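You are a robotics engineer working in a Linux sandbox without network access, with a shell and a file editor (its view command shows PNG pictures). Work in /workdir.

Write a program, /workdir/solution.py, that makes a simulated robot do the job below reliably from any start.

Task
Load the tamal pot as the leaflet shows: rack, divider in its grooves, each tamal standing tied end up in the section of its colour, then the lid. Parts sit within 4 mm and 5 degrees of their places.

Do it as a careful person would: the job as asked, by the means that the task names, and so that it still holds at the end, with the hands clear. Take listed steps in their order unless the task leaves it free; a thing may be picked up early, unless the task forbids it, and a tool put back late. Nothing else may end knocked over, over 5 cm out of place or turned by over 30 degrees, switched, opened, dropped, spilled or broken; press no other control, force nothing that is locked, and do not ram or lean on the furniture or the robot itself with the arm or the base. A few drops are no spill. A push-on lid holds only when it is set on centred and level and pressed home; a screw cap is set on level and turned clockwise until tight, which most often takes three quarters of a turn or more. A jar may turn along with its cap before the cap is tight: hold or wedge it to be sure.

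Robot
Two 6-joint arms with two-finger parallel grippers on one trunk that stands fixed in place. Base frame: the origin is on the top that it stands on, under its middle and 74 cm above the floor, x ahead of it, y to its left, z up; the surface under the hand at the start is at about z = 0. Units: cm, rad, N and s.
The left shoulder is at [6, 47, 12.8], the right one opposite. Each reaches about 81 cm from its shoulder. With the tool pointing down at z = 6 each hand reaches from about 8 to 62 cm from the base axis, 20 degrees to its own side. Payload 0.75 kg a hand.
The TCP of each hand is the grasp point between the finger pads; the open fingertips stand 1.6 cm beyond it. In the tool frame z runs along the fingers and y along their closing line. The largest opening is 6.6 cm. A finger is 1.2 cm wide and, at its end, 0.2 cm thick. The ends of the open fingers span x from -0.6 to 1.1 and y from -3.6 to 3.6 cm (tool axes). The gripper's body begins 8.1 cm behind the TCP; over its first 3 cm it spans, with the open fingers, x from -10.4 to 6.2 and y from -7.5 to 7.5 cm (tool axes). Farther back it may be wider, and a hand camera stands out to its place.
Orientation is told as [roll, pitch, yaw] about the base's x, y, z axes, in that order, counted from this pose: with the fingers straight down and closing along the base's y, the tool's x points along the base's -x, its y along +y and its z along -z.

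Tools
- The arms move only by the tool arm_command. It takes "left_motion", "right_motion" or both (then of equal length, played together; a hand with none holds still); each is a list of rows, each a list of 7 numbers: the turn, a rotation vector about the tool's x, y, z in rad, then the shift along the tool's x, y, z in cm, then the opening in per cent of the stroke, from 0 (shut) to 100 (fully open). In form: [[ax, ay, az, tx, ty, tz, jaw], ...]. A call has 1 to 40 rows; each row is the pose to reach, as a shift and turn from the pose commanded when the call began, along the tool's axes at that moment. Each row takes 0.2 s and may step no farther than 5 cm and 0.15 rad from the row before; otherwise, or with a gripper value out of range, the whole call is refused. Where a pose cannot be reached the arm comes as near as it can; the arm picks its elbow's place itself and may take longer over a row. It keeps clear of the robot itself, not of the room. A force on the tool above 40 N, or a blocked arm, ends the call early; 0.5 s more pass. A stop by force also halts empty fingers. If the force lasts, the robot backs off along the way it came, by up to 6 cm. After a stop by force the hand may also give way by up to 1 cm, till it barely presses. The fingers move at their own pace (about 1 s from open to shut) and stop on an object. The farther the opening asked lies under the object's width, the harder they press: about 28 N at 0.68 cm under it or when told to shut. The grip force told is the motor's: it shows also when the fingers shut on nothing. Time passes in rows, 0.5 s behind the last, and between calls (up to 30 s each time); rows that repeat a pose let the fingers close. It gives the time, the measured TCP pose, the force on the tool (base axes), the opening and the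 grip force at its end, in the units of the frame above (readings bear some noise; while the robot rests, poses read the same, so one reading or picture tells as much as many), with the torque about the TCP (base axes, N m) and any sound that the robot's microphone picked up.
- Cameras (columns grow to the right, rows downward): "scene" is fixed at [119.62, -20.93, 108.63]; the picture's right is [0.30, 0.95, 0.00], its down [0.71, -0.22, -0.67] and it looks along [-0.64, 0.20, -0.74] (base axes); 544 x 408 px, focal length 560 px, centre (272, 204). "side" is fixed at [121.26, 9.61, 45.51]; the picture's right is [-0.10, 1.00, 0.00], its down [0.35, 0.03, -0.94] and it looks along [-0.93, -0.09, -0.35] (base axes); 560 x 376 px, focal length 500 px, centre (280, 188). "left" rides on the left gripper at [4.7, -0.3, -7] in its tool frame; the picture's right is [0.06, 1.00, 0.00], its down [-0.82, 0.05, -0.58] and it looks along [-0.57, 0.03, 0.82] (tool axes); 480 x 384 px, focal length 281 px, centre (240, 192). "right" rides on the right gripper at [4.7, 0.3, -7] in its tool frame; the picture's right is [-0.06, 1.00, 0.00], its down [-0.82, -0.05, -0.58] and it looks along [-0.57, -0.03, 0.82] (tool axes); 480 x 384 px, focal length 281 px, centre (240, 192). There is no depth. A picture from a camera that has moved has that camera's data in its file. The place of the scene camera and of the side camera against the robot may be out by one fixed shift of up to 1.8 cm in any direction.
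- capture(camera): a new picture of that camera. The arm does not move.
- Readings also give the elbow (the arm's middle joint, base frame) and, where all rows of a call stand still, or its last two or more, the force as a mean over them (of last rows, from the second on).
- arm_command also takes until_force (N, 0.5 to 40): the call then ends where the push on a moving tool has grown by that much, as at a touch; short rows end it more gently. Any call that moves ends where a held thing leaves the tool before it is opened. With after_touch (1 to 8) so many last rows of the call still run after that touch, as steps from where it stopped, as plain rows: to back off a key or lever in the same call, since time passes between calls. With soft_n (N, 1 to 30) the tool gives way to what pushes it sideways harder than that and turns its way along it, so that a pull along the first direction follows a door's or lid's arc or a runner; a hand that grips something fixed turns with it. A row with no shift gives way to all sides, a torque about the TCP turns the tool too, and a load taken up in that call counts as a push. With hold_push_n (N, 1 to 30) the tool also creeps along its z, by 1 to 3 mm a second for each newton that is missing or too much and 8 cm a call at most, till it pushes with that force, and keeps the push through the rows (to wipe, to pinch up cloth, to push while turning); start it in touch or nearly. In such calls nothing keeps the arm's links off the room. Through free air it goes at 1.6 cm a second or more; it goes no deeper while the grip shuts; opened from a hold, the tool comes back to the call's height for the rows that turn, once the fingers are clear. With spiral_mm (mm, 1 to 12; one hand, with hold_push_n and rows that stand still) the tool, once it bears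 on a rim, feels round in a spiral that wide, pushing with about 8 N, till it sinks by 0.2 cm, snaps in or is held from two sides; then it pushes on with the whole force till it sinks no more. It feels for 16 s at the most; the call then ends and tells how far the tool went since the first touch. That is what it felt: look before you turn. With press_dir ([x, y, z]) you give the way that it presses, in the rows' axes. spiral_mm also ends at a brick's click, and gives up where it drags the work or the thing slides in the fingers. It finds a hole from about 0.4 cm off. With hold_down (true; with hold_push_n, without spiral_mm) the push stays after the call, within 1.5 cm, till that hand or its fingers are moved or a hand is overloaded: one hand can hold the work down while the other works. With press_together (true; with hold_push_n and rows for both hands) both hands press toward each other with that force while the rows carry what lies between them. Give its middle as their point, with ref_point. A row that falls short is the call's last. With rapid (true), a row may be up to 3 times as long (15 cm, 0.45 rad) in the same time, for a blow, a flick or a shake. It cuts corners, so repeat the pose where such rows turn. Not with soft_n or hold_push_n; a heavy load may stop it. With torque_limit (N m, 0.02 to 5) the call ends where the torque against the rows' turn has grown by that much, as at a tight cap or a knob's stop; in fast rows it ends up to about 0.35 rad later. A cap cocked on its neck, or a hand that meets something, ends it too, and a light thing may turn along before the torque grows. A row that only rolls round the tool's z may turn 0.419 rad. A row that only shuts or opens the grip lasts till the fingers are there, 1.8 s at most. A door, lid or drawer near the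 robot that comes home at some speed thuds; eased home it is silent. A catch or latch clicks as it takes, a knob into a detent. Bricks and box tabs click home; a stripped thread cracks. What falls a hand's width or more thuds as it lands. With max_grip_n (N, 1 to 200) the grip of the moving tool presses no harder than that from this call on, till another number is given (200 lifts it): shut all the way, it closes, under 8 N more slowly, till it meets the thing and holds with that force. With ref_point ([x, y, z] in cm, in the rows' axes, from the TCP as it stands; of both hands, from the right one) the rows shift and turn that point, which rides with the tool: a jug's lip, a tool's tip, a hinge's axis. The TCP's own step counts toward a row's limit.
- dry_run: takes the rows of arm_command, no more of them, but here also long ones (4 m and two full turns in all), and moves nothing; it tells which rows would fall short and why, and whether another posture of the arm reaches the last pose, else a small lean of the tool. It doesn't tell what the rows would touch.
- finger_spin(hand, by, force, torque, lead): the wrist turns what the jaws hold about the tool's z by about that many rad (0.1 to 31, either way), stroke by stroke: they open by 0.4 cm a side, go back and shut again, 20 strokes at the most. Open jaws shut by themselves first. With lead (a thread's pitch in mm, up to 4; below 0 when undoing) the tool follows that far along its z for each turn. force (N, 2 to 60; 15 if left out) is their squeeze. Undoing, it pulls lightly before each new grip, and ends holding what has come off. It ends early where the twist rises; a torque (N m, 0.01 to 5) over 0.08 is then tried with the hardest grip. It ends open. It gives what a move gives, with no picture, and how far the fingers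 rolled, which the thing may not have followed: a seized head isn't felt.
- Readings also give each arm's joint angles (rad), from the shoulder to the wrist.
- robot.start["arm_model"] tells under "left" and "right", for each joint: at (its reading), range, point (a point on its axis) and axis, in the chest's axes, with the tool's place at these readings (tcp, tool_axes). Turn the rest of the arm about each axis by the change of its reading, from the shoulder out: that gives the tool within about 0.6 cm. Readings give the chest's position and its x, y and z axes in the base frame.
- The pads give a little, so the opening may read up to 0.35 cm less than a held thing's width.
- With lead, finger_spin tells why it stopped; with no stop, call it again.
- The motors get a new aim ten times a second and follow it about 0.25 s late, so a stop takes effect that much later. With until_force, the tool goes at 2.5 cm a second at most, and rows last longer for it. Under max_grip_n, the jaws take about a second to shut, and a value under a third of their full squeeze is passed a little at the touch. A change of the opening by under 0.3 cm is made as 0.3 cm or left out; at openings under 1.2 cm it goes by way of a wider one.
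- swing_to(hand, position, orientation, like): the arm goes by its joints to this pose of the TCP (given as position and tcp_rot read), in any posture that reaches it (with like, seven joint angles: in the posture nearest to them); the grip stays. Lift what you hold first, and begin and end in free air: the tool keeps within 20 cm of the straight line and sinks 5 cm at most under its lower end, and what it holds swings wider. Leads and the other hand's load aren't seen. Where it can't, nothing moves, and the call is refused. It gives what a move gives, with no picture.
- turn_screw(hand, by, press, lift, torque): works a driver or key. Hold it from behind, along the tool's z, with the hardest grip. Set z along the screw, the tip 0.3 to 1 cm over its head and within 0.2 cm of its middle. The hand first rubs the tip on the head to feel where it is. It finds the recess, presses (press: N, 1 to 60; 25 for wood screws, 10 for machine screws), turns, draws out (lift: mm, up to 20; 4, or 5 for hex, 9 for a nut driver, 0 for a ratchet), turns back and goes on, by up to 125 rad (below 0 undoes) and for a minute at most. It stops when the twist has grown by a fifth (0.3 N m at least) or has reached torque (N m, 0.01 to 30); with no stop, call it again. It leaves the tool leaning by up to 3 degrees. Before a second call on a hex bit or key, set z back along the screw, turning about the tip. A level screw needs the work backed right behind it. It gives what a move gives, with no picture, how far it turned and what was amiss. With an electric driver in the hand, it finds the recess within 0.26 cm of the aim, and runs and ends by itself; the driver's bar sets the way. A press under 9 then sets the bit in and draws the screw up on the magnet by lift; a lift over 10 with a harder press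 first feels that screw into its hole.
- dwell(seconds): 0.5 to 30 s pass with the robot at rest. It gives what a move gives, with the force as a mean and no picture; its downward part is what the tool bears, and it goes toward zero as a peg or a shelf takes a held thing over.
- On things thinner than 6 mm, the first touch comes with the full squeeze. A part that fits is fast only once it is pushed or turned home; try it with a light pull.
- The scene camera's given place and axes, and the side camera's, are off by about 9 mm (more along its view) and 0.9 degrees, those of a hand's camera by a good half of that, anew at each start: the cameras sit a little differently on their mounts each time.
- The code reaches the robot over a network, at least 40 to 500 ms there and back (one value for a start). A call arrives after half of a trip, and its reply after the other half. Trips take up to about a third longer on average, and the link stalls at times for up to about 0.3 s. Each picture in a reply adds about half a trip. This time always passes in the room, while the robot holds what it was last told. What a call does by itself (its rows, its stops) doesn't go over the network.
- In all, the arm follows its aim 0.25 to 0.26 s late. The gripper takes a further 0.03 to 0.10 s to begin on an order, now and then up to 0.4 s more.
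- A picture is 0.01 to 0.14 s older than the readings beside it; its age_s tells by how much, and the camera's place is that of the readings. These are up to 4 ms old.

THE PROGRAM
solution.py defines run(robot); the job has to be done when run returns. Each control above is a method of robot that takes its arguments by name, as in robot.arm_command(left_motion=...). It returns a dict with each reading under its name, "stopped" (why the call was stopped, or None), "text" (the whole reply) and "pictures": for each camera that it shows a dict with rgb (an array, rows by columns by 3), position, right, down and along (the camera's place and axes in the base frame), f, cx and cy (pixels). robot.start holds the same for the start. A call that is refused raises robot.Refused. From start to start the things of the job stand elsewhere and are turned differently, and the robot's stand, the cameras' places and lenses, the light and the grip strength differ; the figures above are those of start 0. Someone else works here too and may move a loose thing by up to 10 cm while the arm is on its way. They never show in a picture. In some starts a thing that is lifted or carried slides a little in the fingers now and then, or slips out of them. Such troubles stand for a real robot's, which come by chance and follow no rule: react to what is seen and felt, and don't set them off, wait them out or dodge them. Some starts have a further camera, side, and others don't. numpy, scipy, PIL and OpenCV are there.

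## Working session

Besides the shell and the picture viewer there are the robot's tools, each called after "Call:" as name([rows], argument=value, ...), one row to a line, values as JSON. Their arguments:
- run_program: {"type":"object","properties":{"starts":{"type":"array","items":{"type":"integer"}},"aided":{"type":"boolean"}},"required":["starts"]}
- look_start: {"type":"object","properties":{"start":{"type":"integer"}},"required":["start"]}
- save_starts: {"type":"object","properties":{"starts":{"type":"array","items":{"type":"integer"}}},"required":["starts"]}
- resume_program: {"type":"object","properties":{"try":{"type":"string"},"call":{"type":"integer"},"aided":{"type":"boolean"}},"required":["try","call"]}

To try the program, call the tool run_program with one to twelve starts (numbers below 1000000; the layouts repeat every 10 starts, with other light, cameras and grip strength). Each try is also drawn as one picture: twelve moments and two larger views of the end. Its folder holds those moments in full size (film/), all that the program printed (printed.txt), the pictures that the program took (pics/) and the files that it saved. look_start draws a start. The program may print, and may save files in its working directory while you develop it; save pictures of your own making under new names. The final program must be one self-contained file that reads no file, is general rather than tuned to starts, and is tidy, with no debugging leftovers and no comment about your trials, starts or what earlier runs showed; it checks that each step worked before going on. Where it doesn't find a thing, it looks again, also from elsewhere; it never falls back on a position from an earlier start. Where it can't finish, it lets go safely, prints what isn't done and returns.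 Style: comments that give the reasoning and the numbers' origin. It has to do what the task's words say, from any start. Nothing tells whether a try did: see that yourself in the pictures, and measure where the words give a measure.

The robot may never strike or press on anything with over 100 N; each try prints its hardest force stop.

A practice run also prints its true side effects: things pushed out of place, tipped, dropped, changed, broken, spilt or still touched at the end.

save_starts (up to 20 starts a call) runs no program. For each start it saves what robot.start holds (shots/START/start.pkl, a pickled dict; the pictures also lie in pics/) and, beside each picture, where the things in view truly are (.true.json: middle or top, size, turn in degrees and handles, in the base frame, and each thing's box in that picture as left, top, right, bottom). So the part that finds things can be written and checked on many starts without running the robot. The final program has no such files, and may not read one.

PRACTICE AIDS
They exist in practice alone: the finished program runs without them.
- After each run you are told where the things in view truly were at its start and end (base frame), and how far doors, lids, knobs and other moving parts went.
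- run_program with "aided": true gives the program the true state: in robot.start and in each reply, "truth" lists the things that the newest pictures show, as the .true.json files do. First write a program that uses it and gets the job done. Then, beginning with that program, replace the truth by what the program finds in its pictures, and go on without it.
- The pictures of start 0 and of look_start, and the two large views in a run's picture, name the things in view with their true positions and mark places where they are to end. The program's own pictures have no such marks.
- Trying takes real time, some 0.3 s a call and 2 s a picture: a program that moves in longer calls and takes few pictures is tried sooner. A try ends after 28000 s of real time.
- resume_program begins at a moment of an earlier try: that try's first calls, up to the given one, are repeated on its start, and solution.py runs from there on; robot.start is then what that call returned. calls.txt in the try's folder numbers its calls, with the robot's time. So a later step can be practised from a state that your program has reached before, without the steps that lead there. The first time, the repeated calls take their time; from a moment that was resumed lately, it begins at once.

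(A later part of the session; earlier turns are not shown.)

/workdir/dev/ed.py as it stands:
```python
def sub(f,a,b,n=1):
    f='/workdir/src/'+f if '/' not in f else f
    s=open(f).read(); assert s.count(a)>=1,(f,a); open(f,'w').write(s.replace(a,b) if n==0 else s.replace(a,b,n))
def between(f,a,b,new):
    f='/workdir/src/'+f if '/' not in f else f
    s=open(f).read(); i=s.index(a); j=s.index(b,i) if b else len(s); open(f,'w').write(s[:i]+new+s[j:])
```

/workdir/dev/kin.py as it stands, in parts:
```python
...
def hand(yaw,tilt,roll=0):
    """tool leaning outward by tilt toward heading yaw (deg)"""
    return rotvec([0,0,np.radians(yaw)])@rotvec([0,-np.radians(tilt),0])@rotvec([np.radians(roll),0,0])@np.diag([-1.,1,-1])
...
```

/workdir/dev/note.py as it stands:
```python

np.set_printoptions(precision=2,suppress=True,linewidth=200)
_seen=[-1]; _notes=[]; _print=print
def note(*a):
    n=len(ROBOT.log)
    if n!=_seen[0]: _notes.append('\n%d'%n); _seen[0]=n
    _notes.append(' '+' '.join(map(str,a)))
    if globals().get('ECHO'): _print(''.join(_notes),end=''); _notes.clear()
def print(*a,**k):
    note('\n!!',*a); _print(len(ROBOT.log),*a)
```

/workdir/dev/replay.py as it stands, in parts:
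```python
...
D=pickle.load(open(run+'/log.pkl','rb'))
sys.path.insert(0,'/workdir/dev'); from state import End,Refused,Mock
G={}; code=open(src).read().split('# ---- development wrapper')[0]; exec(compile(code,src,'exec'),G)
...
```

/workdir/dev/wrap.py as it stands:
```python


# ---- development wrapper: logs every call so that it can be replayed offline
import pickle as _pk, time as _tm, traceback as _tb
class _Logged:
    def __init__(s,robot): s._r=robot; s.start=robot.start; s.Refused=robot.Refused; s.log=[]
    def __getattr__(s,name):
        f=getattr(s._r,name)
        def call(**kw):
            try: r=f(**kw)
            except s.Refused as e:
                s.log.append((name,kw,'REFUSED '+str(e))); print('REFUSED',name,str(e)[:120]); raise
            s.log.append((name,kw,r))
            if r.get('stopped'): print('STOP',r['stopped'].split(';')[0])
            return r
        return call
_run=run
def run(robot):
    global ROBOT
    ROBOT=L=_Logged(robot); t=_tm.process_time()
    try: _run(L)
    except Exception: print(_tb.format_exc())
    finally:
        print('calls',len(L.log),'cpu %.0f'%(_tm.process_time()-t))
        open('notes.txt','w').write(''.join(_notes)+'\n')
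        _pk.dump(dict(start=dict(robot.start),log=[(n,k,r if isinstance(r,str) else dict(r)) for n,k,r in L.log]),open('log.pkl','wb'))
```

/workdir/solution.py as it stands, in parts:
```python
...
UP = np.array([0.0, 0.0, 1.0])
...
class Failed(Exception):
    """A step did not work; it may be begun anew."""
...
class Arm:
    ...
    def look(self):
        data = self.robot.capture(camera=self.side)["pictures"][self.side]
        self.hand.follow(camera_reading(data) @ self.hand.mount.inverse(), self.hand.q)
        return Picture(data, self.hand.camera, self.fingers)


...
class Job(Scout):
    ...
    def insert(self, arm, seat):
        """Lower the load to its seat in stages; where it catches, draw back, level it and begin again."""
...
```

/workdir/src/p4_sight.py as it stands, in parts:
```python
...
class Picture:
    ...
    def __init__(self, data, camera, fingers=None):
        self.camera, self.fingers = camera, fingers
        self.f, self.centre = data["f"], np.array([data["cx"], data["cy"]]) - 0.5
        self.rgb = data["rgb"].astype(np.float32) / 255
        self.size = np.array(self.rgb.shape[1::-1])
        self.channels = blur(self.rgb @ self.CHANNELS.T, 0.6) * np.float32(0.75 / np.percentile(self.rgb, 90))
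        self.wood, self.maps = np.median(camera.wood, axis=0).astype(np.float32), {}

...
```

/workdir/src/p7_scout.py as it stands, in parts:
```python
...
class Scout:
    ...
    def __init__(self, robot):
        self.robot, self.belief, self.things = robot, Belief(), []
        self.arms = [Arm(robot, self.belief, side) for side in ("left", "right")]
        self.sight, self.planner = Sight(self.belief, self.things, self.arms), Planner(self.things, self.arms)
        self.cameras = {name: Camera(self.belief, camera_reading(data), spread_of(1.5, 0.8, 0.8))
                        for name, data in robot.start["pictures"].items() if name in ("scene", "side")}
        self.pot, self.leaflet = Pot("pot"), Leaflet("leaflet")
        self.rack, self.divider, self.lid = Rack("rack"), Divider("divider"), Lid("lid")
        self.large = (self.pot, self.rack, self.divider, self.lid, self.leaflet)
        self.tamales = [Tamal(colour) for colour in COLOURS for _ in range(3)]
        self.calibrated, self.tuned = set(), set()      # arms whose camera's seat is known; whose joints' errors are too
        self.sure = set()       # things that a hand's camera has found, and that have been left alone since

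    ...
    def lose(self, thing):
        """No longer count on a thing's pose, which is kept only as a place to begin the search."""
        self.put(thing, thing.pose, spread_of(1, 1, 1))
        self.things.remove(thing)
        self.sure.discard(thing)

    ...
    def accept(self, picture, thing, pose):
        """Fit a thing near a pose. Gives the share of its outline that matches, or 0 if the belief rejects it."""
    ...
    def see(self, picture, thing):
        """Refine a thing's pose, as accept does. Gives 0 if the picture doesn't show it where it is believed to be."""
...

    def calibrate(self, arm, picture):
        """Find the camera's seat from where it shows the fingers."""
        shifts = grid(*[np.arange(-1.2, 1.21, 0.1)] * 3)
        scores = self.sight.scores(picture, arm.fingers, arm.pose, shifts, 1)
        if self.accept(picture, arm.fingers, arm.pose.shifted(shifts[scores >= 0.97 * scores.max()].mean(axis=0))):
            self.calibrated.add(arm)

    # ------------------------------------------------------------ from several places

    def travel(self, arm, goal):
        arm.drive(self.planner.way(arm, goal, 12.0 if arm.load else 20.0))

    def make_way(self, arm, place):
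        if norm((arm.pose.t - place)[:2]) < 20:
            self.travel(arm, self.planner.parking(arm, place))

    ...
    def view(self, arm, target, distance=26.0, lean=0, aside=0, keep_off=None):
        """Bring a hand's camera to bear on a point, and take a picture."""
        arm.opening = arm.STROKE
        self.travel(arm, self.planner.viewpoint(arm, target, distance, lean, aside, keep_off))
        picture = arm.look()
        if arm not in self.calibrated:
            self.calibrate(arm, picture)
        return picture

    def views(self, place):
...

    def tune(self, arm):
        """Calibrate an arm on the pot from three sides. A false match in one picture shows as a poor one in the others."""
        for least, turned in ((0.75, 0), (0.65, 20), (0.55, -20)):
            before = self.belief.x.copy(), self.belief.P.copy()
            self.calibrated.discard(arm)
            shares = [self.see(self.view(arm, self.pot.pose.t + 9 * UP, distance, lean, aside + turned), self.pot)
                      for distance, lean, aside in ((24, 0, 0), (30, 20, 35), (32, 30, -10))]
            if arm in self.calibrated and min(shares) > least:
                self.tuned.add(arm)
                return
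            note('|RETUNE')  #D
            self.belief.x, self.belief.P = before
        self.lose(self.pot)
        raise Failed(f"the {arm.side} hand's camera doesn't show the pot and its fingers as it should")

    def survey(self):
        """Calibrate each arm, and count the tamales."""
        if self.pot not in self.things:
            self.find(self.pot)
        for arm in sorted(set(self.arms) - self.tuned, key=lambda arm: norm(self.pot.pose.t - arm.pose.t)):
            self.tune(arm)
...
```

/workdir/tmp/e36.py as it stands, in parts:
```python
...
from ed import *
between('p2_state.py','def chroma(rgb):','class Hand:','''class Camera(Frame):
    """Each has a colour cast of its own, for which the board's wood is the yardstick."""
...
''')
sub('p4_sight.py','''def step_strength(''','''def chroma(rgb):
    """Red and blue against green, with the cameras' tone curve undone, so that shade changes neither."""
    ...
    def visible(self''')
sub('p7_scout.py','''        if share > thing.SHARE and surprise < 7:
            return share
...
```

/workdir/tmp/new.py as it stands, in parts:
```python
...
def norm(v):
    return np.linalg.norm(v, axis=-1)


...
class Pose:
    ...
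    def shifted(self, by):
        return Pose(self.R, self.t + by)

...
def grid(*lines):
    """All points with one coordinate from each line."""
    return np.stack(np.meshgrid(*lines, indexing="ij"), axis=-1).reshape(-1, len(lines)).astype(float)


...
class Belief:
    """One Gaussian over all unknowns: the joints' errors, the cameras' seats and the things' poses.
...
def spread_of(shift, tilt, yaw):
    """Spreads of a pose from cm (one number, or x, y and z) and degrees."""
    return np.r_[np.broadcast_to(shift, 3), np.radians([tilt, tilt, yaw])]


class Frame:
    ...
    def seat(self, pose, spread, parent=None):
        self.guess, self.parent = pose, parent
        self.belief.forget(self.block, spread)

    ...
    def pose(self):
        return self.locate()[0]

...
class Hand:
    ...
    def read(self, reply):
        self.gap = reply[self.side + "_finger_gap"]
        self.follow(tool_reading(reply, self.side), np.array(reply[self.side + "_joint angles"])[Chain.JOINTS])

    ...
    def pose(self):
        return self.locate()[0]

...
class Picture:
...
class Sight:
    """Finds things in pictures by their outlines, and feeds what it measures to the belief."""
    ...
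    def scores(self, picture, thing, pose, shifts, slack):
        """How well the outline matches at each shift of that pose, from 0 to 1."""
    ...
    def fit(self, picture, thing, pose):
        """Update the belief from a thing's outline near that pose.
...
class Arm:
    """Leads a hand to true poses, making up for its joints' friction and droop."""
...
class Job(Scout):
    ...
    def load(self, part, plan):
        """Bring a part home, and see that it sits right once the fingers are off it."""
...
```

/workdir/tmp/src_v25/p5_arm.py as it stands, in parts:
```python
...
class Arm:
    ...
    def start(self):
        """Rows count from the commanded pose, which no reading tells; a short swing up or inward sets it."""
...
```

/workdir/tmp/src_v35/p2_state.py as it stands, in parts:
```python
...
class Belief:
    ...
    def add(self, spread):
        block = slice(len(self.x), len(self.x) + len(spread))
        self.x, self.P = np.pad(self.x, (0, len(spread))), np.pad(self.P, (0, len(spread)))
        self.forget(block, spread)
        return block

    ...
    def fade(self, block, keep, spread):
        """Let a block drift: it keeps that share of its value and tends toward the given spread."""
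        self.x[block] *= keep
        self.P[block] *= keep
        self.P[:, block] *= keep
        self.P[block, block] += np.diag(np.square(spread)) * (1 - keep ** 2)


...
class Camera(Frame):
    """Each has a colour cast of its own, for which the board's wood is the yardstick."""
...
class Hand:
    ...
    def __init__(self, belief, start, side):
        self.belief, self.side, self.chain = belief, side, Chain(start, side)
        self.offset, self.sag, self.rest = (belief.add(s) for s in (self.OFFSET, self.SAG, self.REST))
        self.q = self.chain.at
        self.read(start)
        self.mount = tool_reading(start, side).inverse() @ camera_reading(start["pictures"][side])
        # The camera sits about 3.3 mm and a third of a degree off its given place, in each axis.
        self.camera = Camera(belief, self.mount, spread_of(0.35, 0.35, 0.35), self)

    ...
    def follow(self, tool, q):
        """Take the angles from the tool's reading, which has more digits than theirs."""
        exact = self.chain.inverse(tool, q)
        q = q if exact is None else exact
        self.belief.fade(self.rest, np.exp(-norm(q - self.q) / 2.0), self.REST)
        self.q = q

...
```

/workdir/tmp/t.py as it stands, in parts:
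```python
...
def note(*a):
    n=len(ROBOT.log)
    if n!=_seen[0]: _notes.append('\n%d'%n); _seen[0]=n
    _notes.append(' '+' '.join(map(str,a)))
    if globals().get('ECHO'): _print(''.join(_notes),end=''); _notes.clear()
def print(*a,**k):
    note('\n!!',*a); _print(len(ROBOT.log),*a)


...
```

View /workdir/tmp/m.png

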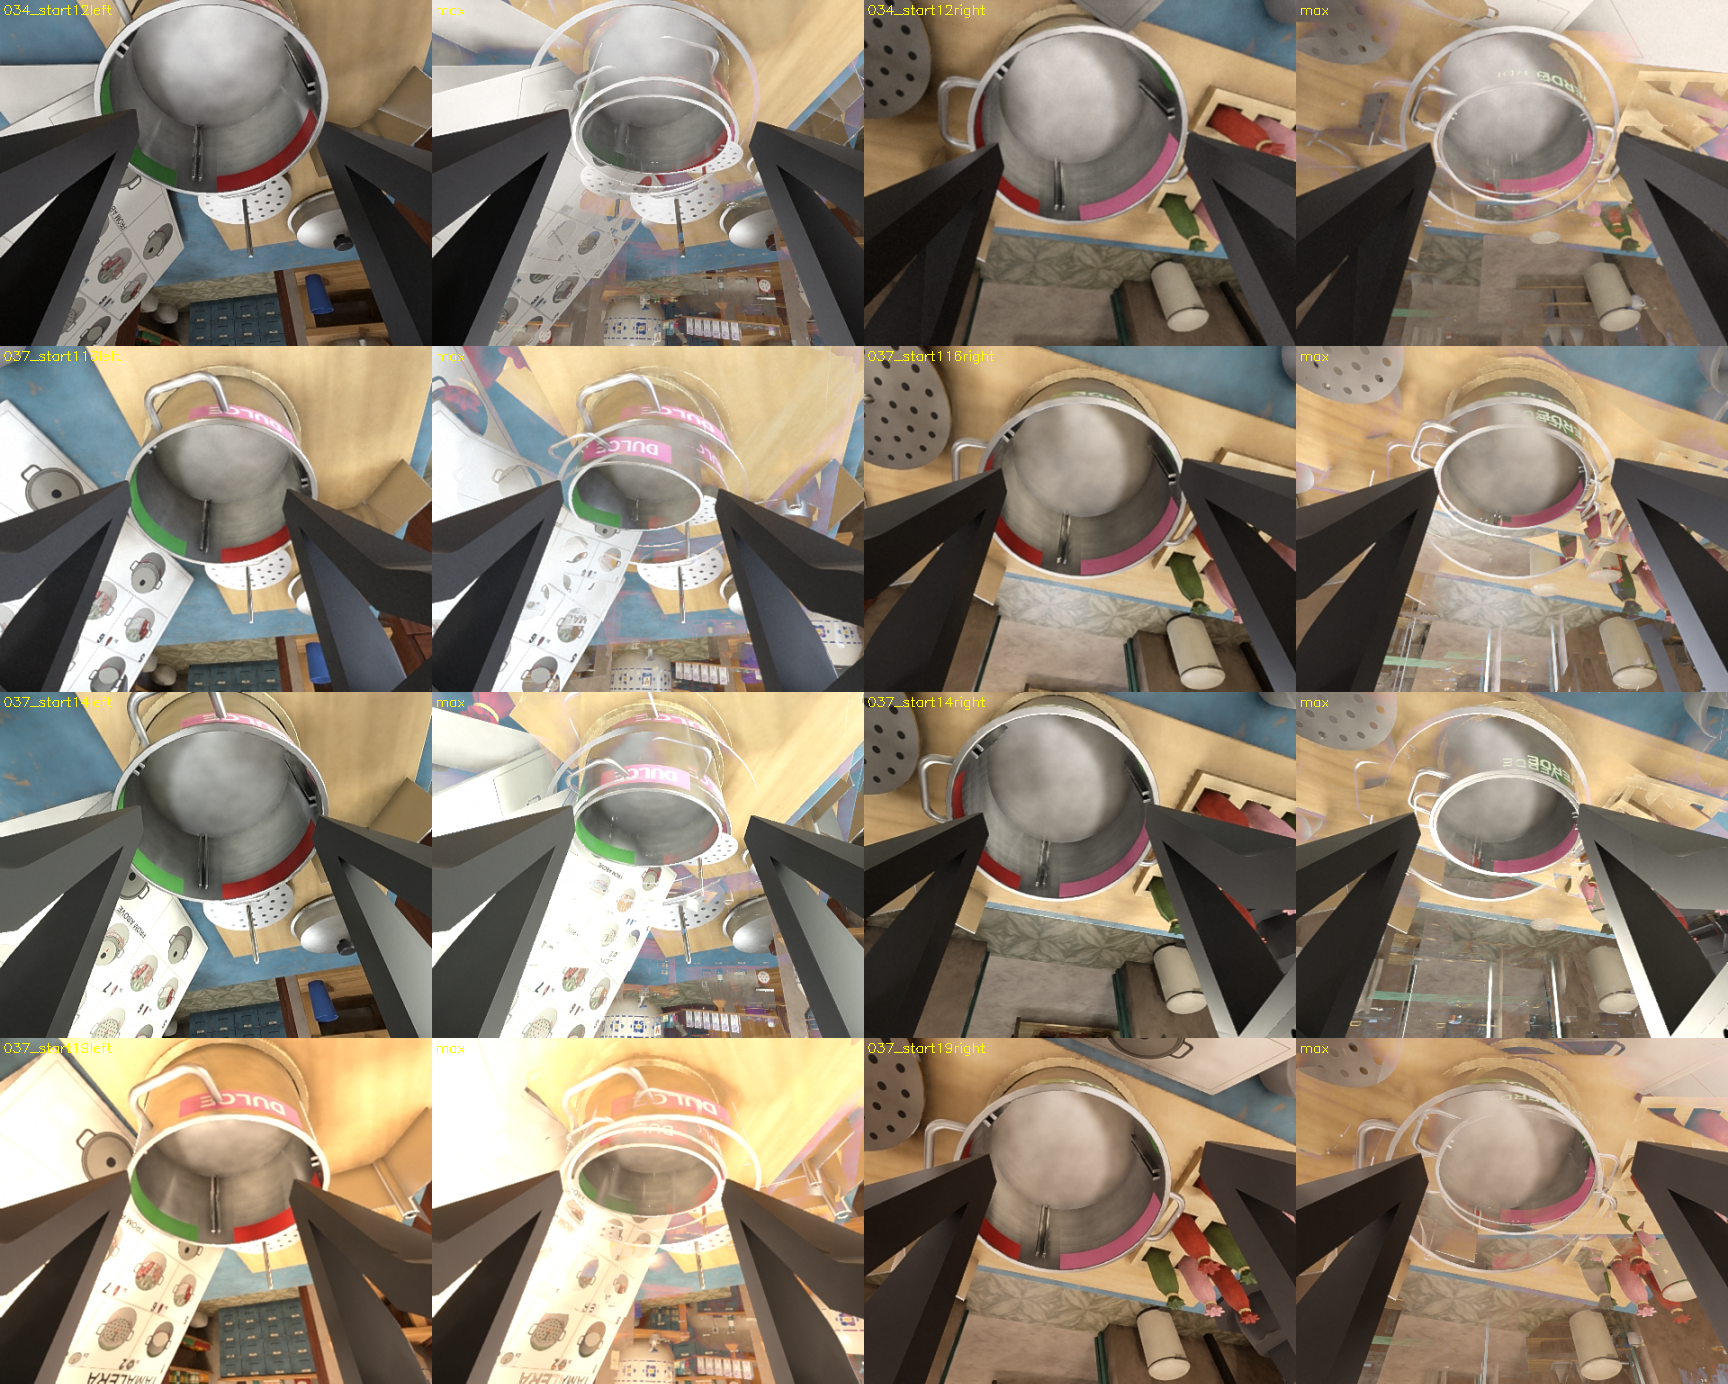

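```bash
cd /workdir && cat > tmp/fing4.py <<'E'
import sys,pickle,glob,numpy as np,time
np.set_printoptions(precision=2,suppress=True,linewidth=220)
G={}; exec(open('tmp/new.py').read(),G); globals().update(G)
E=pickle.load(open('tmp/fingpics.pkl','rb'))
for (run,side),e in list(E.items())[int(sys.argv[1])::2]:
    class R: start=e['start']
    B=Belief(); arm=Arm(R,B,side); arm.hand.camera.seat(arm.hand.mount,spread_of(0.6,.35,.35),arm.hand); S=Sight(B,[],[arm]); C=arm.hand.camera.pose.R
    mk=lambda rgb: Picture(dict(e['pics'][0],rgb=rgb),arm.hand.camera,arm.fingers)
    A=np.array([p['rgb'] for p in e['pics']]); s0=R.start['pictures'][side]['rgb']
    shifts=grid(np.arange(-1.2,1.21,0.1),np.arange(-1.2,1.21,0.1),np.arange(-2.7,2.71,0.15))@C.T
    line=run+' '+side[0]
    for name,ps in (('one',[mk(A[0])]),('s+1',[mk(np.maximum(s0,A[0]))]),('max',[mk(A.max(0))]),('mean',[mk(A.mean(0))])):
        sc=np.mean([S.scores(p,arm.fingers,arm.pose,shifts,2) for p in ps],0); left=sc.copy(); out=[]
        for k in range(6):
            i=left.argmax(); left[norm(shifts-shifts[i])<0.4]=0
            x,P=B.x.copy(),B.P.copy(); sh,su=S.fit(ps[0],arm.fingers,arm.pose.shifted(shifts[i])); v=B.x[arm.hand.camera.block]
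            out.append((sh,k,sc[i],v[:3]@arm.hand.mount.R,np.degrees(v[3:]@arm.hand.mount.R))); B.x,B.P=x,P
        b=max(out,key=lambda o:o[0]-0.002*o[1]); other=max([o[0] for o in out if norm(o[3]-b[3])>0.25],default=0)
        line+=' | %s %.2f (%.2f) k%d %s'%(name,b[0],other,b[1],b[3])
    print(line,b[4],flush=True)
E
export OPENBLAS_NUM_THREADS=1; python3 tmp/fing4.py 0 > tmp/f0.txt & python3 tmp/fing4.py 1 > tmp/f1.txt; wait; cat tmp/f0.txt tmp/f1.txt
```

```text
034_start11 l | one 0.93 (0.67) k0 [-0.1  -0.42  0.31] | s+1 0.94 (0.70) k0 [-0.13 -0.41  0.31] | max 0.94 (0.76) k0 [-0.13 -0.42  0.32] | mean 0.94 (0.70) k0 [-0.13 -0.42  0.32] [-0.54 -0.01 -0.08]
034_start12 l | one 0.84 (0.72) k1 [-0.56  0.15  0.23] | s+1 0.94 (0.72) k0 [-0.56  0.13  0.23] | max 0.91 (0.74) k0 [-0.56  0.13  0.23] | mean 0.91 (0.77) k0 [-0.57  0.15  0.24] [-0.64 -0.06 -0.17]
034_start14 l | one 0.81 (0.75) k5 [-0.5   0.22 -0.21] | s+1 0.77 (0.74) k0 [-0.12 -0.04  0.73] | max 0.94 (0.76) k0 [-0.5   0.26 -0.22] | mean 0.93 (0.79) k0 [-0.51  0.27 -0.22] [-0.11  0.18  0.33]
034_start15 l | one 0.91 (0.65) k0 [0.84 0.02 1.09] | s+1 0.94 (0.67) k0 [0.84 0.   1.09] | max 0.94 (0.67) k0 [ 0.85 -0.    1.1 ] | mean 0.94 (0.74) k0 [0.84 0.   1.09] [-0.67  0.2   0.32]
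034_start18 l | one 0.91 (0.71) k0 [0.28 0.13 0.67] | s+1 0.94 (0.71) k0 [0.28 0.13 0.67] | max 0.94 (0.71) k0 [0.3  0.12 0.66] | mean 0.94 (0.75) k0 [0.28 0.13 0.67] [-0.19  0.09  0.14]
034_start19 l | one 0.89 (0.74) k0 [ 0.18 -0.34 -0.91] | s+1 0.94 (0.76) k0 [ 0.2  -0.36 -0.91] | max 0.94 (0.76) k0 [ 0.22 -0.37 -0.9 ] | mean 0.94 (0.77) k0 [ 0.16 -0.36 -0.9 ] [-0.52 -0.02  0.24]
037_start116 l | one 0.87 (0.69) k0 [ 0.38 -0.57 -2.1 ] | s+1 0.93 (0.57) k0 [ 0.36 -0.61 -2.1 ] | max 0.94 (0.71) k0 [ 0.39 -0.6  -2.1 ] | mean 0.94 (0.66) k0 [ 0.38 -0.59 -2.1 ] [-0.77  0.13  0.15]
037_start121 l | one 0.93 (0.73) k0 [ 0.04 -0.32 -0.71] | s+1 0.93 (0.70) k0 [ 0.05 -0.32 -0.71] | max 0.94 (0.74) k0 [ 0.05 -0.32 -0.7 ] | mean 0.94 (0.73) k0 [ 0.04 -0.32 -0.7 ] [-0.17 -0.01 -0.07]
037_start130 l | one 0.88 (0.69) k0 [0.41 0.36 0.23] | s+1 0.93 (0.73) k0 [0.4  0.35 0.25] | max 0.94 (0.71) k0 [0.43 0.36 0.25] | mean 0.93 (0.71) k0 [0.41 0.36 0.25] [-0.72  0.13 -0.21]
037_start14 l | one 0.79 (0.75) k0 [-0.51  0.22 -0.2 ] | s+1 0.77 (0.74) k0 [-0.12 -0.04  0.73] | max 0.94 (0.77) k0 [-0.51  0.24 -0.22] | mean 0.93 (0.80) k0 [-0.51  0.25 -0.21] [-0.19  0.19  0.31]
037_start15 l | one 0.92 (0.67) k0 [0.84 0.01 1.09] | s+1 0.94 (0.70) k0 [0.84 0.   1.09] | max 0.94 (0.66) k0 [ 0.85 -0.    1.1 ] | mean 0.94 (0.72) k0 [0.85 0.   1.1 ] [-0.68  0.2   0.33]
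037_start19 l | one 0.94 (0.71) k0 [ 0.18 -0.37 -0.9 ] | s+1 0.94 (0.76) k0 [ 0.19 -0.37 -0.9 ] | max 0.94 (0.77) k0 [ 0.21 -0.36 -0.9 ] | mean 0.94 (0.79) k0 [ 0.16 -0.36 -0.89] [-0.54 -0.01  0.26]
034_start11 r | one 0.90 (0.73) k0 [ 0.25 -0.36  0.25] | s+1 0.94 (0.69) k0 [ 0.25 -0.35  0.23] | max 0.90 (0.74) k0 [ 0.27 -0.36  0.23] | mean 0.86 (0.74) k0 [ 0.29 -0.37  0.23] [-0.75 -0.14 -0.32]
034_start12 r | one 0.81 (0.64) k0 [-0.56 -0.75  0.41] | s+1 0.91 (0.69) k0 [-0.56 -0.77  0.4 ] | max 0.86 (0.67) k0 [-0.55 -0.78  0.39] | mean 0.86 (0.67) k0 [-0.56 -0.78  0.4 ] [-0.56  0.02 -0.09]
034_start14 r | one 0.84 (0.66) k0 [ 0.53  0.27 -0.8 ] | s+1 0.90 (0.76) k0 [ 0.51  0.28 -0.84] | max 0.86 (0.67) k0 [ 0.54  0.26 -0.81] | mean 0.86 (0.71) k0 [ 0.53  0.26 -0.79] [-0.7  -0.1  -0.46]
034_start15 r | one 0.85 (0.64) k0 [-0.18 -0.57  0.81] | s+1 0.93 (0.65) k0 [-0.21 -0.6   0.81] | max 0.87 (0.71) k0 [-0.18 -0.6   0.8 ] | mean 0.84 (0.67) k0 [-0.19 -0.6   0.8 ] [-0.67 -0.32 -0.14]
034_start18 r | one 0.80 (0.70) k0 [ 0.03  0.06 -0.88] | s+1 0.86 (0.66) k0 [ 0.03  0.04 -0.89] | max 0.91 (0.69) k0 [ 0.06 -0.02 -0.88] | mean 0.90 (0.74) k0 [ 0.06 -0.01 -0.88] [-1.   -0.39 -0.66]
034_start19 r | one 0.78 (0.70) k0 [-0.53  0.05  1.53] | s+1 0.91 (0.69) k0 [-0.56  0.07  1.53] | max 0.88 (0.74) k0 [-0.55  0.05  1.53] | mean 0.88 (0.75) k0 [-0.55  0.05  1.53] [-0.07 -0.27 -0.06]
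037_start116 r | one 0.89 (0.68) k0 [-0.42  0.15  0.05] | s+1 0.93 (0.76) k0 [-0.43  0.14  0.04] | max 0.90 (0.70) k0 [-0.38  0.12  0.03] | mean 0.87 (0.79) k0 [-0.38  0.12  0.03] [-0.27 -0.25 -0.42]
037_start121 r | one 0.80 (0.62) k0 [-0.41 -0.2  -0.41] | s+1 0.93 (0.78) k0 [-0.42 -0.24 -0.41] | max 0.93 (0.64) k0 [-0.42 -0.26 -0.39] | mean 0.93 (0.64) k0 [-0.43 -0.23 -0.38] [-0.61  0.11 -0.38]
037_start130 r | one 0.80 (0.63) k0 [-0.55 -0.27 -0.94] | s+1 0.91 (0.69) k0 [-0.55 -0.29 -0.98] | max 0.90 (0.80) k0 [-0.53 -0.28 -0.96] | mean 0.87 (0.77) k0 [-0.52 -0.28 -0.96] [-0.28 -0.28  0.05]
037_start14 r | one 0.81 (0.69) k0 [ 0.53  0.27 -0.8 ] | s+1 0.91 (0.76) k0 [ 0.53  0.27 -0.83] | max 0.87 (0.74) k0 [ 0.55  0.26 -0.8 ] | mean 0.87 (0.74) k0 [ 0.52  0.27 -0.79] [-0.66 -0.05 -0.43]
037_start15 r | one 0.84 (0.69) k0 [-0.2  -0.56  0.81] | s+1 0.93 (0.65) k0 [-0.21 -0.6   0.81] | max 0.88 (0.68) k0 [-0.19 -0.59  0.8 ] | mean 0.88 (0.75) k0 [-0.2  -0.58  0.81] [-0.53 -0.23 -0.13]
037_start19 r | one 0.83 (0.61) k0 [-0.53  0.05  1.53] | s+1 0.91 (0.69) k0 [-0.56  0.07  1.53] | max 0.91 (0.71) k0 [-0.56  0.05  1.53] | mean 0.89 (0.81) k0 [-0.54  0.04  1.53] [-0.09 -0.33 -0.07]
```

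```bash
cd /workdir && cat > /tmp/e.py <<'E'
import sys; sys.path.insert(0,'/workdir/dev')
from ed import *
sub('p2_state.py','''        # The camera sits about 3.3 mm and a third of a degree off its given place, in each axis.
        self.camera = Camera(belief, self.mount, spread_of(0.35, 0.35, 0.35), self)''','''        # The camera sits a third of a degree off its given place, 3.5 mm across its view and twice that along it.
        self.camera = Camera(belief, self.mount, spread_of(0.55, 0.35, 0.35), self)''')
sub('p2_state.py','''        q = q if exact is None else exact
        self.belief.fade(''','''        self.take_posture(q if exact is None else exact)

    def take_posture(self, q):
        self.belief.fade(''')
sub('p4_sight.py','''        self.camera, self.fingers = camera, fingers
''','''        self.data, self.camera, self.fingers = data, camera, fingers
''')
between('p7_scout.py','    def calibrate(','    # ------------------------------------------------------------ from several','''    def calibrate(self, arm, pictures):
        """Find the camera's seat from where it shows the fingers, as accept does."""
        # They stay in place while the background changes, so they stand out in the brightest of several pictures.
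        brightest = np.max([picture.data["rgb"] for picture in pictures], axis=0)
        picture = Picture(dict(pictures[0].data, rgb=brightest), arm.hand.camera, arm.fingers)
        across, along = np.arange(-1.4, 1.41, 0.1), np.arange(-3, 3.01, 0.15)       # four spreads each way
        shifts = grid(across, across, along) @ picture.camera.pose.R.T
        scores = self.sight.scores(picture, arm.fingers, arm.pose, shifts, 2)
        return self.accept(picture, arm.fingers, arm.pose.shifted(shifts[scores.argmax()]))

''')
sub('p7_scout.py','''        picture = arm.look()
        if arm not in self.calibrated:
            self.calibrate(arm, picture)
        return picture
''','''        return arm.look()
''')
sub('p7_scout.py','''        self.calibrated, self.tuned = set(), set()      # arms whose camera's seat is known; whose joints' errors are too
''','''        self.tuned = set()      # arms whose camera's seat and joints' errors are known
''')
between('p7_scout.py','    def tune(','        self.lose(self.pot)\n        raise Failed(f"the {arm.side} hand','''    def tune(self, arm):
        """Calibrate an arm on its fingers, and on the pot from three sides.

        A false match in one picture shows as a poor one in the others.
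        """
        for least, turned in ((0.72, 0), (0.65, 20), (0.55, -20)):
            shots = [(self.view(arm, self.pot.pose.t + 9 * UP, distance, lean, aside + turned), arm.hand.q)
                     for distance, lean, aside in ((24, 0, 0), (30, 20, 35), (32, 30, -10))]
            before = self.belief.x.copy(), self.belief.P.copy()
            # A match on the edge of one of the fingers' facets falls short of 0.8.
            shares = [self.calibrate(arm, [picture for picture, _ in shots]) - 0.08]
            for picture, q in shots:
                arm.hand.take_posture(q)
                shares.append(self.see(picture, self.pot))
            if min(shares) > least:
                self.tuned.add(arm)
                return
            note('|RETUNE')  #D
            self.belief.x, self.belief.P = before
''')
E
python3 /tmp/e.py; grep -n "calibrated" src/*.py; ./mk.sh; for r in 037_start116 037_start14 037_start19; do OPENBLAS_NUM_THREADS=1 timeout 500 python3 dev/replay.py $r solution.py 15 2>&1 | grep -v '^0 ' | cut -c1-300; done
```

```text
src/p6_plan.py:150:        # There is no need for close quarters here, and the arm may not be calibrated yet.
src/p7_scout.py:75:        # A hand that isn't calibrated yet sees things askew and at another height.
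DIVERGED at 10 capture swing_to

8 fingers sh0.90 su1.7  |see d2.37 sc0.74  pot sh0.88 su2.0  |see d0.50 sc0.74  pot sh0.93 su1.3  |see d0.28 sc0.76  pot sh0.88 su1.1 
9 
TROUBLE 
!! Beginning anew: the left arm was left short of its aim.9 Beginning anew: the left arm was left short of its aim.
 
TROUBLE 
!! Beginning anew: the left arm was left short of its aim.9 Beginning anew: the left arm was left short of its aim.
 
TROUBLE 
!! Beginning anew: the left arm was left short of its aim.9 Beginning anew: the left arm was left short of its aim.
 
TROUBLE 
!! Beginning anew: the left arm was left short of its aim.9 Beginning anew: the left arm was left short of its aim.
 
TROUBLE 
!! Beginning anew: the left arm was left short of its aim.9 Beginning anew: the left arm was left short of its aim.
 
TROUBLE 
!! Beginning anew: the left arm was left short of its aim.9 Beginning anew: the left arm was left short of its aim.

8 fingers sh0.94 su1.6  |see d2.58 sc0.74  pot sh0.91 su1.9  |see d0.36 sc0.74  pot sh0.81 su1.0  |see d0.53 sc0.73  pot sh0.88 su2.1 
14 fingers sh0.87 su3.1  |see d2.22 sc0.74  pot sh0.96 su1.9  |see d0.48 sc0.76  pot sh0.93 su1.6  |see d0.28 sc0.77  pot sh0.94 su1.3 

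8 fingers sh0.89 su3.1  |see d2.34 sc0.74  pot sh0.86 su3.4  |see d0.54 sc0.75  pot sh0.83 su2.3  |see d0.35 sc0.75  pot sh0.84 su3.0 
14 fingers sh0.94 su2.6  |see d2.54 sc0.75  pot sh0.91 su3.0  |see d0.36 sc0.74  pot sh0.95 su2.4  |see d0.49 sc0.67  pot sh0.83 su2.8 
```

```bash
cd /workdir && ls && wc -l src/* && cat final.sh mk.sh && ls runs | tail -20 && df -h . | tail -1
```

```text
__pycache__
dev
final.sh
mk.sh
mont.py
pics
runs
shots
solution.py
src
start0
summ.py
tmp
    10 src/p0_doc.py
   156 src/p1_geom.py
   139 src/p2_state.py
   404 src/p3_shapes.py
   427 src/p4_sight.py
   179 src/p5_arm.py
   221 src/p6_plan.py
   314 src/p7_scout.py
   336 src/p8_job.py
  2186 total
#!/bin/sh
# the clean program: sources without the debug lines
cd /workdir; cat src/p[0-9]*.py | grep -v '#D$' > solution.py
#!/bin/sh
# mk.sh [file...]: sources + given files + logging wrapper
cd /workdir; cat src/p[1-9]*.py "$@" dev/note.py dev/wrap.py > solution.py
030_start40
030_start41
030_start42
030_start43
030_start44
030_start45
034_start11
034_start12
034_start14
034_start15
034_start18
034_start19
037_start116
037_start121
037_start130
037_start14
037_start15
037_start19
/dev/vda        252G  6.4G   75G   8% /
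```

```bash
cd /workdir && cat src/p8_job.py
```

```text
# ---------------------------------------------------------------- the job

class Job(Scout):
    PATIENCE = 14       # steps in a row that bring no part home

    def __init__(self, robot):
        super().__init__(robot)
        self.batches = [[self.rack], [self.divider], *(self.tamales[k:k + 3] for k in (0, 3, 6)), [self.lid]]
        self.done, self.surveyed = set(), False
        self.stirred = False    # whether the tamales in the pot need another look

    # ------------------------------------------------------------ taking and letting go

    def post_watcher(self, arm, part, hold, end, target):
        """A load hides its goal from its own hand's camera, so the other hand watches from the side."""
        poses = [(pose @ hold).shifted(rise * UP) for pose in (part.pose, end) for rise in (0, max(part.LIFT, 8))]
        angles = [q for q in map(arm.reach, poses) if q is not None] + [arm.hand.q]
        keep_off = np.vstack([arm.balls(q, part.OPENING) for q in angles] + [(*target + 7 * UP, 9)])
        return self.view(self.other(arm), target, 30, 30, 0, keep_off)

    def pick(self, arm, part, hold):
        """Close on a part and lift it; gives how far it has slid in the fingers.

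        It is looked at again at each step, since it may have been moved.
        """
        arm.opening = part.opening(hold)
        self.travel(arm, part.hover(part.pose, hold))
        self.sure.discard(part)
        if not self.see(arm.look(), part):
            raise Failed(f"the {part.name} is no longer where it was")
        arm.settle(part.hover(part.pose, hold), part.PAD, 0.25)
        arm.move(part.pose @ hold, speed=6.0)
        self.see(arm.look(), part)
        arm.settle(part.pose @ hold, part.PAD, 0.13, 5)
        gap = arm.grip(0.0, part.FORCE)
        note('|gap', gap)  #D
        if not part.GAPS[0] < gap < part.GAPS[1]:
            raise Failed(f"the fingers didn't close on the {part.name}")
        aside = 0 * UP if part.frame.parent or part in self.tamales else self.planner.sidestep(arm, part)
        arm.load, arm.load_gap, part.origin = part, gap, part.pose.shifted(aside)
        self.put(part, part.pose, spread_of(0.15, 1.5, 1.5), arm.hand)
        pinch = part.frame.local.inverse()(part.PAD)
        way = [1.2 * UP] * bool(aside.any()) + [aside + self.planner.lift(arm, part, arm.pose) * UP]
        arm.move(*map(arm.pose.shifted, way), speed=7.0)
        self.check_load(arm, [arm.look()])
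        return norm(part.frame.local(pinch) - part.PAD)

    def check_load(self, arm, pictures):
        """A tamal may be hard to see down in the pot, but it keeps the fingers apart."""
        part = arm.load
        note('|gap', arm.hand.gap)  #D
        if not arm.holding:
            raise Failed(f"the {part.name} has slipped out")
        if not self.see_load(arm, pictures) and not isinstance(part, Tamal):
            raise Failed(f"the {part.name} isn't seen in the fingers")

    def carrying(self, arm, pose):
        """The tool's pose that gives the load this pose."""
        return pose @ arm.load.frame.local.inverse()

    def let_go(self, arm, pose, parent=None):
        """Open, and draw the fingers up off the load, which comes to rest at that pose."""
        part, arm.load = arm.load, None
        self.put(part, pose, spread_of([0.2, 0.2, 0.1], 1, 2), parent)
        arm.grip(max(part.OPENING, arm.hand.gap + 1.15))
        arm.move(part.hover(pose, pose.inverse() @ arm.pose), speed=6.0)

    def arrived(self, arm, pose, goal):
        """Whether the load, at that pose, has come down to its goal. One that is held up also wedges the fingers apart."""
        return (arm.holding and arm.hand.gap < arm.load_gap + 0.4
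                and pose.t[2] < goal.t[2] + arm.load.HANG and (goal.inverse() @ pose).tilt < 3.5)

    def set_down(self, arm, pose):
        """Bring the load to rest at a pose on the board, or where it was taken from."""
        part = arm.load
        self.see_load(arm, [arm.look()])
        if norm((part.pose.t - pose.t)[:2]) > 1.5:
            tool = self.carrying(arm, pose)
            self.travel(arm, tool.shifted(self.planner.lift(arm, part, tool) * UP))
            self.see_load(arm, [arm.look()])
        # A tamal may catch on its pocket's edge; then it is raised and lowered again.
        for attempt in range(3):
            if attempt:
                arm.move(arm.pose.shifted(2.5 * UP), speed=5.0)
            for height in (2.5, -0.1):
                if part.pose.t[2] > pose.t[2] + height:
                    self.see(self.other(arm).look(), part)
                    arm.settle(self.carrying(arm, pose).shifted((part.pose.t[2] - pose.t[2]) * UP), part.frame.local.t, 0.18, 3)
                    with contextlib.suppress(Failed):
                        arm.move(self.carrying(arm, pose).shifted(height * UP), speed=4.0, learn=False, until_force=12)
                    self.see_load(arm, [arm.look()])
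            note('|down', part.pose.t - pose.t, (pose.inverse() @ part.pose).tilt)  #D
            if not arm.holding or self.arrived(arm, part.pose, pose):
                break
        self.let_go(arm, pose, self.pot.frame if self.over_pot(pose.t) else None)

    def free(self, arm):
        """Leave the hand empty, open and raised, whatever has gone wrong. A load goes back where it came from."""
        if arm.holding:
            with contextlib.suppress(Failed):
                self.set_down(arm, arm.load.origin)
        if arm.holding:
            with contextlib.suppress(Failed):
                arm.move(arm.pose.shifted((BOARD - arm.load.pose.t[2]) * UP), speed=3.0, learn=False, until_force=10)
        if arm.load:
            self.lose(arm.load)
            arm.load = None
        with contextlib.suppress(Failed):
            if arm.opening == 0:
                arm.grip(max(Tamal.OPENING, arm.hand.gap + 1.15))
            if arm.pose.t[2] < 16:
                arm.move(arm.pose.shifted(5 * UP), speed=6.0)

    # ------------------------------------------------------------ into the pot; poses are in the pot's frame

    def watch(self, arm, entering=False):
        """Look at the load and the pot from both hands."""
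        pictures = [self.other(arm).look(), arm.look()]
        self.pot.frame.loosen(spread_of([0.03, 0.03, 0], 0, 0.2))
        if not any([self.see(picture, self.pot) for picture in pictures]) and entering:
            self.sure.discard(self.pot)
            raise Failed("the pot is no longer where it was")
        if arm.load is self.divider:
            self.rack.frame.loosen(spread_of([0.08, 0.08, 0], 0.2, 0.5))
            for picture in pictures:
                self.see(picture, self.rack)
        self.check_load(arm, pictures)
        pose = self.in_pot(arm.load)  #D
        note('|at', pose.t, 'tilt', np.degrees(pose.R[:2, 2]), 'yaw %.1f' % pose.yaw, arm.reply[arm.side + '_force'])  #D

    def loading(self, arm, pose):
        return self.carrying(arm, self.pot.pose @ pose)

    def staged(self, arm, seat, stage):
        """The load's pose at the end of a stage."""
        outward = -unit(seat.R @ arm.load.frame.local.inverse().t * [1, 1, 0])
        place = self.in_pot(self.rack)(Rack.HEIGHT * UP) if stage.on_post else seat.t
        return Pose(turn(np.cross(UP, outward) * np.radians(stage.tilt)) @ seat.R,
                    place * [1, 1, 0] + stage.shift * outward + stage.height * UP)

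    def sink(self, arm, start, end, circle):
        """Lower the load. Circling lets it find its way past an edge before it bears on it hard."""
        if circle:
            count, angles = int((start.t[2] - end.t[2]) / 0.05), [arm.hand.q]
            for k in range(1, count + 1):
                pose = start.toward(end, k / count).shifted(circle * min(1, k / 3, (count - k) / 3) * heading(55 * k))
                angles.append(arm.hand.angles_for(self.loading(arm, pose), angles[-1]))
                if angles[-1] is None:
                    raise Failed(f"the {arm.side} arm can't reach into the pot")
            arm.drive(angles[1:], learn=False)
            return
        # The arm gives 7 N for each cm that it is held up, so a long way down needs a guard.
        guard = dict(until_force=18) if start.t[2] - end.t[2] > 3 else {}
        for _ in range(3):
            arm.move(self.loading(arm, end), speed=5.0, learn=False, **guard)
            if abs(self.in_pot(arm.load).t[2] - end.t[2]) < 0.25:
                return

    def land(self, arm, seat):
        """Set the load down from just above its seat. True if it has come to rest there."""
        part, last = arm.load, arm.load.STAGES[-1]
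        arm.settle(self.loading(arm, self.staged(arm, seat, last)), part.frame.local.t, part.PLAY, 3)
        for _ in range(2):
            for _ in range(5):
                arm.move(self.loading(arm, seat), speed=3.0, learn=False)
                miss = self.in_pot(part).t - seat.t
                note('|land', miss)  #D
                if miss[2] < 0.4 * part.HANG and norm(miss[:2]) < part.PLAY:
                    break
            if last.watched:
                self.watch(arm)
            if not self.arrived(arm, self.in_pot(part), seat):
                return False
            if norm((self.in_pot(part).t - seat.t)[:2]) < part.PLAY + 0.06:
                break
        return True

    def insert(self, arm, seat):
        """Lower the load to its seat in stages; where it catches, draw back, level it and begin again."""
        part, entry = arm.load, arm.load.STAGES[0]
        self.travel(arm, self.loading(arm, self.staged(arm, seat, entry)))
        for attempt in range(part.ATTEMPTS):
            self.watch(arm, entering=True)
            start = self.staged(arm, seat, entry)
            arm.settle(self.loading(arm, start), part.frame.local.t, part.AIM)
            for stage in part.STAGES[1:]:
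                end = self.staged(arm, seat, stage)
                note('|to', end.t)  #D
                self.sink(arm, start, end, stage.circle * (1 + attempt / 10))
                if stage.watched:
                    self.watch(arm)
                if not self.arrived(arm, self.in_pot(part), end):
                    break
                start = end
            else:
                if self.land(arm, seat):
                    return
            note('|CAUGHT')  #D
            arm.move(arm.pose.shifted((entry.height - self.in_pot(part).t[2]) * UP), speed=4.0)
        raise Failed(f"the {part.name} doesn't go in")

    # ------------------------------------------------------------ the steps

    def load(self, part, plan):
        """Bring a part home, and see that it sits right once the fingers are off it."""
        _, arm, hold, seat = plan
        note('\n== %s risk %.1f %s yaw %.0f lean %.0f seat %.0f' % (part.name, plan.risk, arm.side, bearing((part.pose @ hold).R[:, 1]) - 90, 180 - hold.tilt, seat.yaw), part.pose.t)  #D
        if not self.see(self.post_watcher(arm, part, hold, self.pot.pose @ seat, self.pot.pose(12 * UP)), self.pot):
            self.sure.discard(self.pot)
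            raise Failed("the pot is no longer where it was")
        if self.pick(arm, part, hold) > 0.9:
            raise Failed(f"the {part.name} has slid too far to be put in")
        self.stirred = part in self.tamales
        self.insert(arm, seat)
        pose = self.in_pot(part)
        self.let_go(arm, self.pot.pose @ Pose(turn_z(pose.yaw), (*pose.t[:2], part.REST)), self.pot.frame)
        seen = [self.see(picture, part) for picture in (self.other(arm).look(), arm.look())]
        pose = self.in_pot(part)
        note('|home', pose.t, 'tilt', np.degrees(pose.R[:2, 2]), 'yaw %.1f' % pose.yaw)  #D
        if not any(seen) or not part.is_home(pose):
            raise Failed(f"the {part.name} isn't seen to sit right")
        self.done.add(part)
        self.stirred = part in self.tamales and self.done.issuperset(self.tamales)

    def rescue(self, tamal):
        """Stand a tamal that can't go straight into the pot on a free spot of the board. False if it can't be had."""
        # The board has no hollows, so what lies between two things' places is on it.
        places = [self.pot.pose.t] + [(part.origin or part.pose).t for part in (self.rack, self.divider, self.lid) if part.frame]
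        spots = [(a + b)[:2] / 2 for a, b in itertools.combinations_with_replacement(places, 2)]
        risk, arm, hold, end = self.planner.rescue(tamal, spots, self.pot)
        if arm:
            note('\n== RESCUE %s risk %.1f %s lean %.0f at %.1f tool' % (tamal.name, risk, arm.side, 180 - hold.tilt, hold(tamal.PAD)[2]), (tamal.pose @ hold).R[:, 2], 'end', end.t, end.tilt, (end @ hold).R[:, 2])  #D
            self.post_watcher(arm, tamal, hold, end, end.t + 5 * UP)
            self.pick(arm, tamal, hold)
            # It swings in the fingers as it comes off its support, so the true hold may call for another end.
            self.set_down(arm, self.planner.footing(arm, tamal, [(tamal.frame.local.inverse(), 0)], spots, self.pot).end or end)
        return bool(arm)

    def inspect(self):
        """See that the tamales in the pot still stand in their places; any other is to be done again."""
        unseen = self.done.intersection(self.tamales)
        for picture in self.views(self.pot.pose.t) if unseen else ():
            self.see(picture, self.pot)
            for tamal in [tamal for tamal in self.tamales if tamal in unseen]:
                tamal.frame.loosen(spread_of([0.1, 0.1, 0], 1, 0))
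                if self.see(picture, tamal) and tamal.is_home(self.in_pot(tamal)):
                    unseen.remove(tamal)
            if not unseen:
                break
        self.done -= unseen
        self.sure -= unseen
        self.stirred = False

    def allot_slots(self, batch):
        """Fill a row from far to near, so that the hand never passes low over the earlier ones."""
        section = self.pot.pose @ batch[0].section
        free = [slot for slot in Tamal.SLOTS if slot not in [tamal.slot for tamal in self.done.intersection(batch)]]
        for tamal in set(batch) - self.done:
            shoulder = self.nearest_arm(tamal.pose.t).chain.shoulder
            if tamal.frame.parent:
                tamal.slot = min(free, key=lambda slot: norm(section((*slot, 0)) - tamal.pose.t))
            else:
                tamal.slot = max(free, key=lambda slot: norm(section((*slot, 0)) - shoulder))

    def step(self):
        """Do the next thing that the leaflet's order and the present state call for."""
        if not self.surveyed:
            self.survey()
            self.surveyed = True
        self.glance()
        batch = next(batch for batch in self.batches if not self.done.issuperset(batch))
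        waiting = [part for part in batch if part not in self.done]
        for thing in (self.pot, *waiting):
            if thing not in self.sure:
                self.find(thing)
        tamales = batch[0] in self.tamales
        if tamales:
            self.allot_slots(batch)
        for part in waiting:
            if part.is_home(self.in_pot(part)):
                self.done.add(part)
                return
        strays = [part for part in waiting if tamales and (part.frame.parent or part.pose.tilt > 20)]
        if any(self.rescue(tamal) for tamal in strays):
            return
        if self.stirred:
            self.inspect()
            return
        plans = {part: self.planner.stance(part, part.pose, self.pot) for part in waiting if part not in strays}
        # One that has been handled before may stand less safely, so it goes first.
        part = min(plans, key=lambda part: plans[part].risk - 20 * bool(part.origin), default=None)
        if part and plans[part].arm:
            self.load(part, plans[part])
        elif not (tamales and any(self.rescue(tamal) for tamal in plans)):
            self.sure -= set(waiting)
            if tamales:
                # Those of another colour may be in the way, and the order among tamales does no harm.
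                self.batches.remove(batch)
                self.batches.insert(-1, batch)
            # The elbow passes close over the leaflet, whose bulk is drawn generously.
            self.leaflet.berth = max(-0.5, self.leaflet.berth - 0.5)
            raise Failed(f"no arm can take the {waiting[0].name}")

    def work(self):
        idle = most = 0
        while self.lid not in self.done and idle < self.PATIENCE:
            try:
                self.step()
            except Failed as trouble:
                note('\nTROUBLE')  #D
                print(f"Beginning anew: {trouble}.")
                for arm in self.arms:
                    self.free(arm)
            idle = 0 if len(self.done) > most else idle + 1
            most = max(most, len(self.done))

    def finish(self):
        """Take the hands away, and tell how far the job has got."""
        for arm in self.arms:
            self.free(arm)
            with contextlib.suppress(Failed):
                self.make_way(arm, self.pot.pose.t if self.pot.frame else self.WORK_AREA[0])
        undone = [part.name for batch in self.batches for part in batch if part not in self.done]
        print("Not in place: " + ", ".join(undone) + "." if undone else "The pot is loaded and closed.")


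def run(robot):
    job = Job(robot)
    job.begin()
    try:
        job.work()
    except Missing as missing:
        print(f"Giving up: {missing}.")
    job.finish()
```

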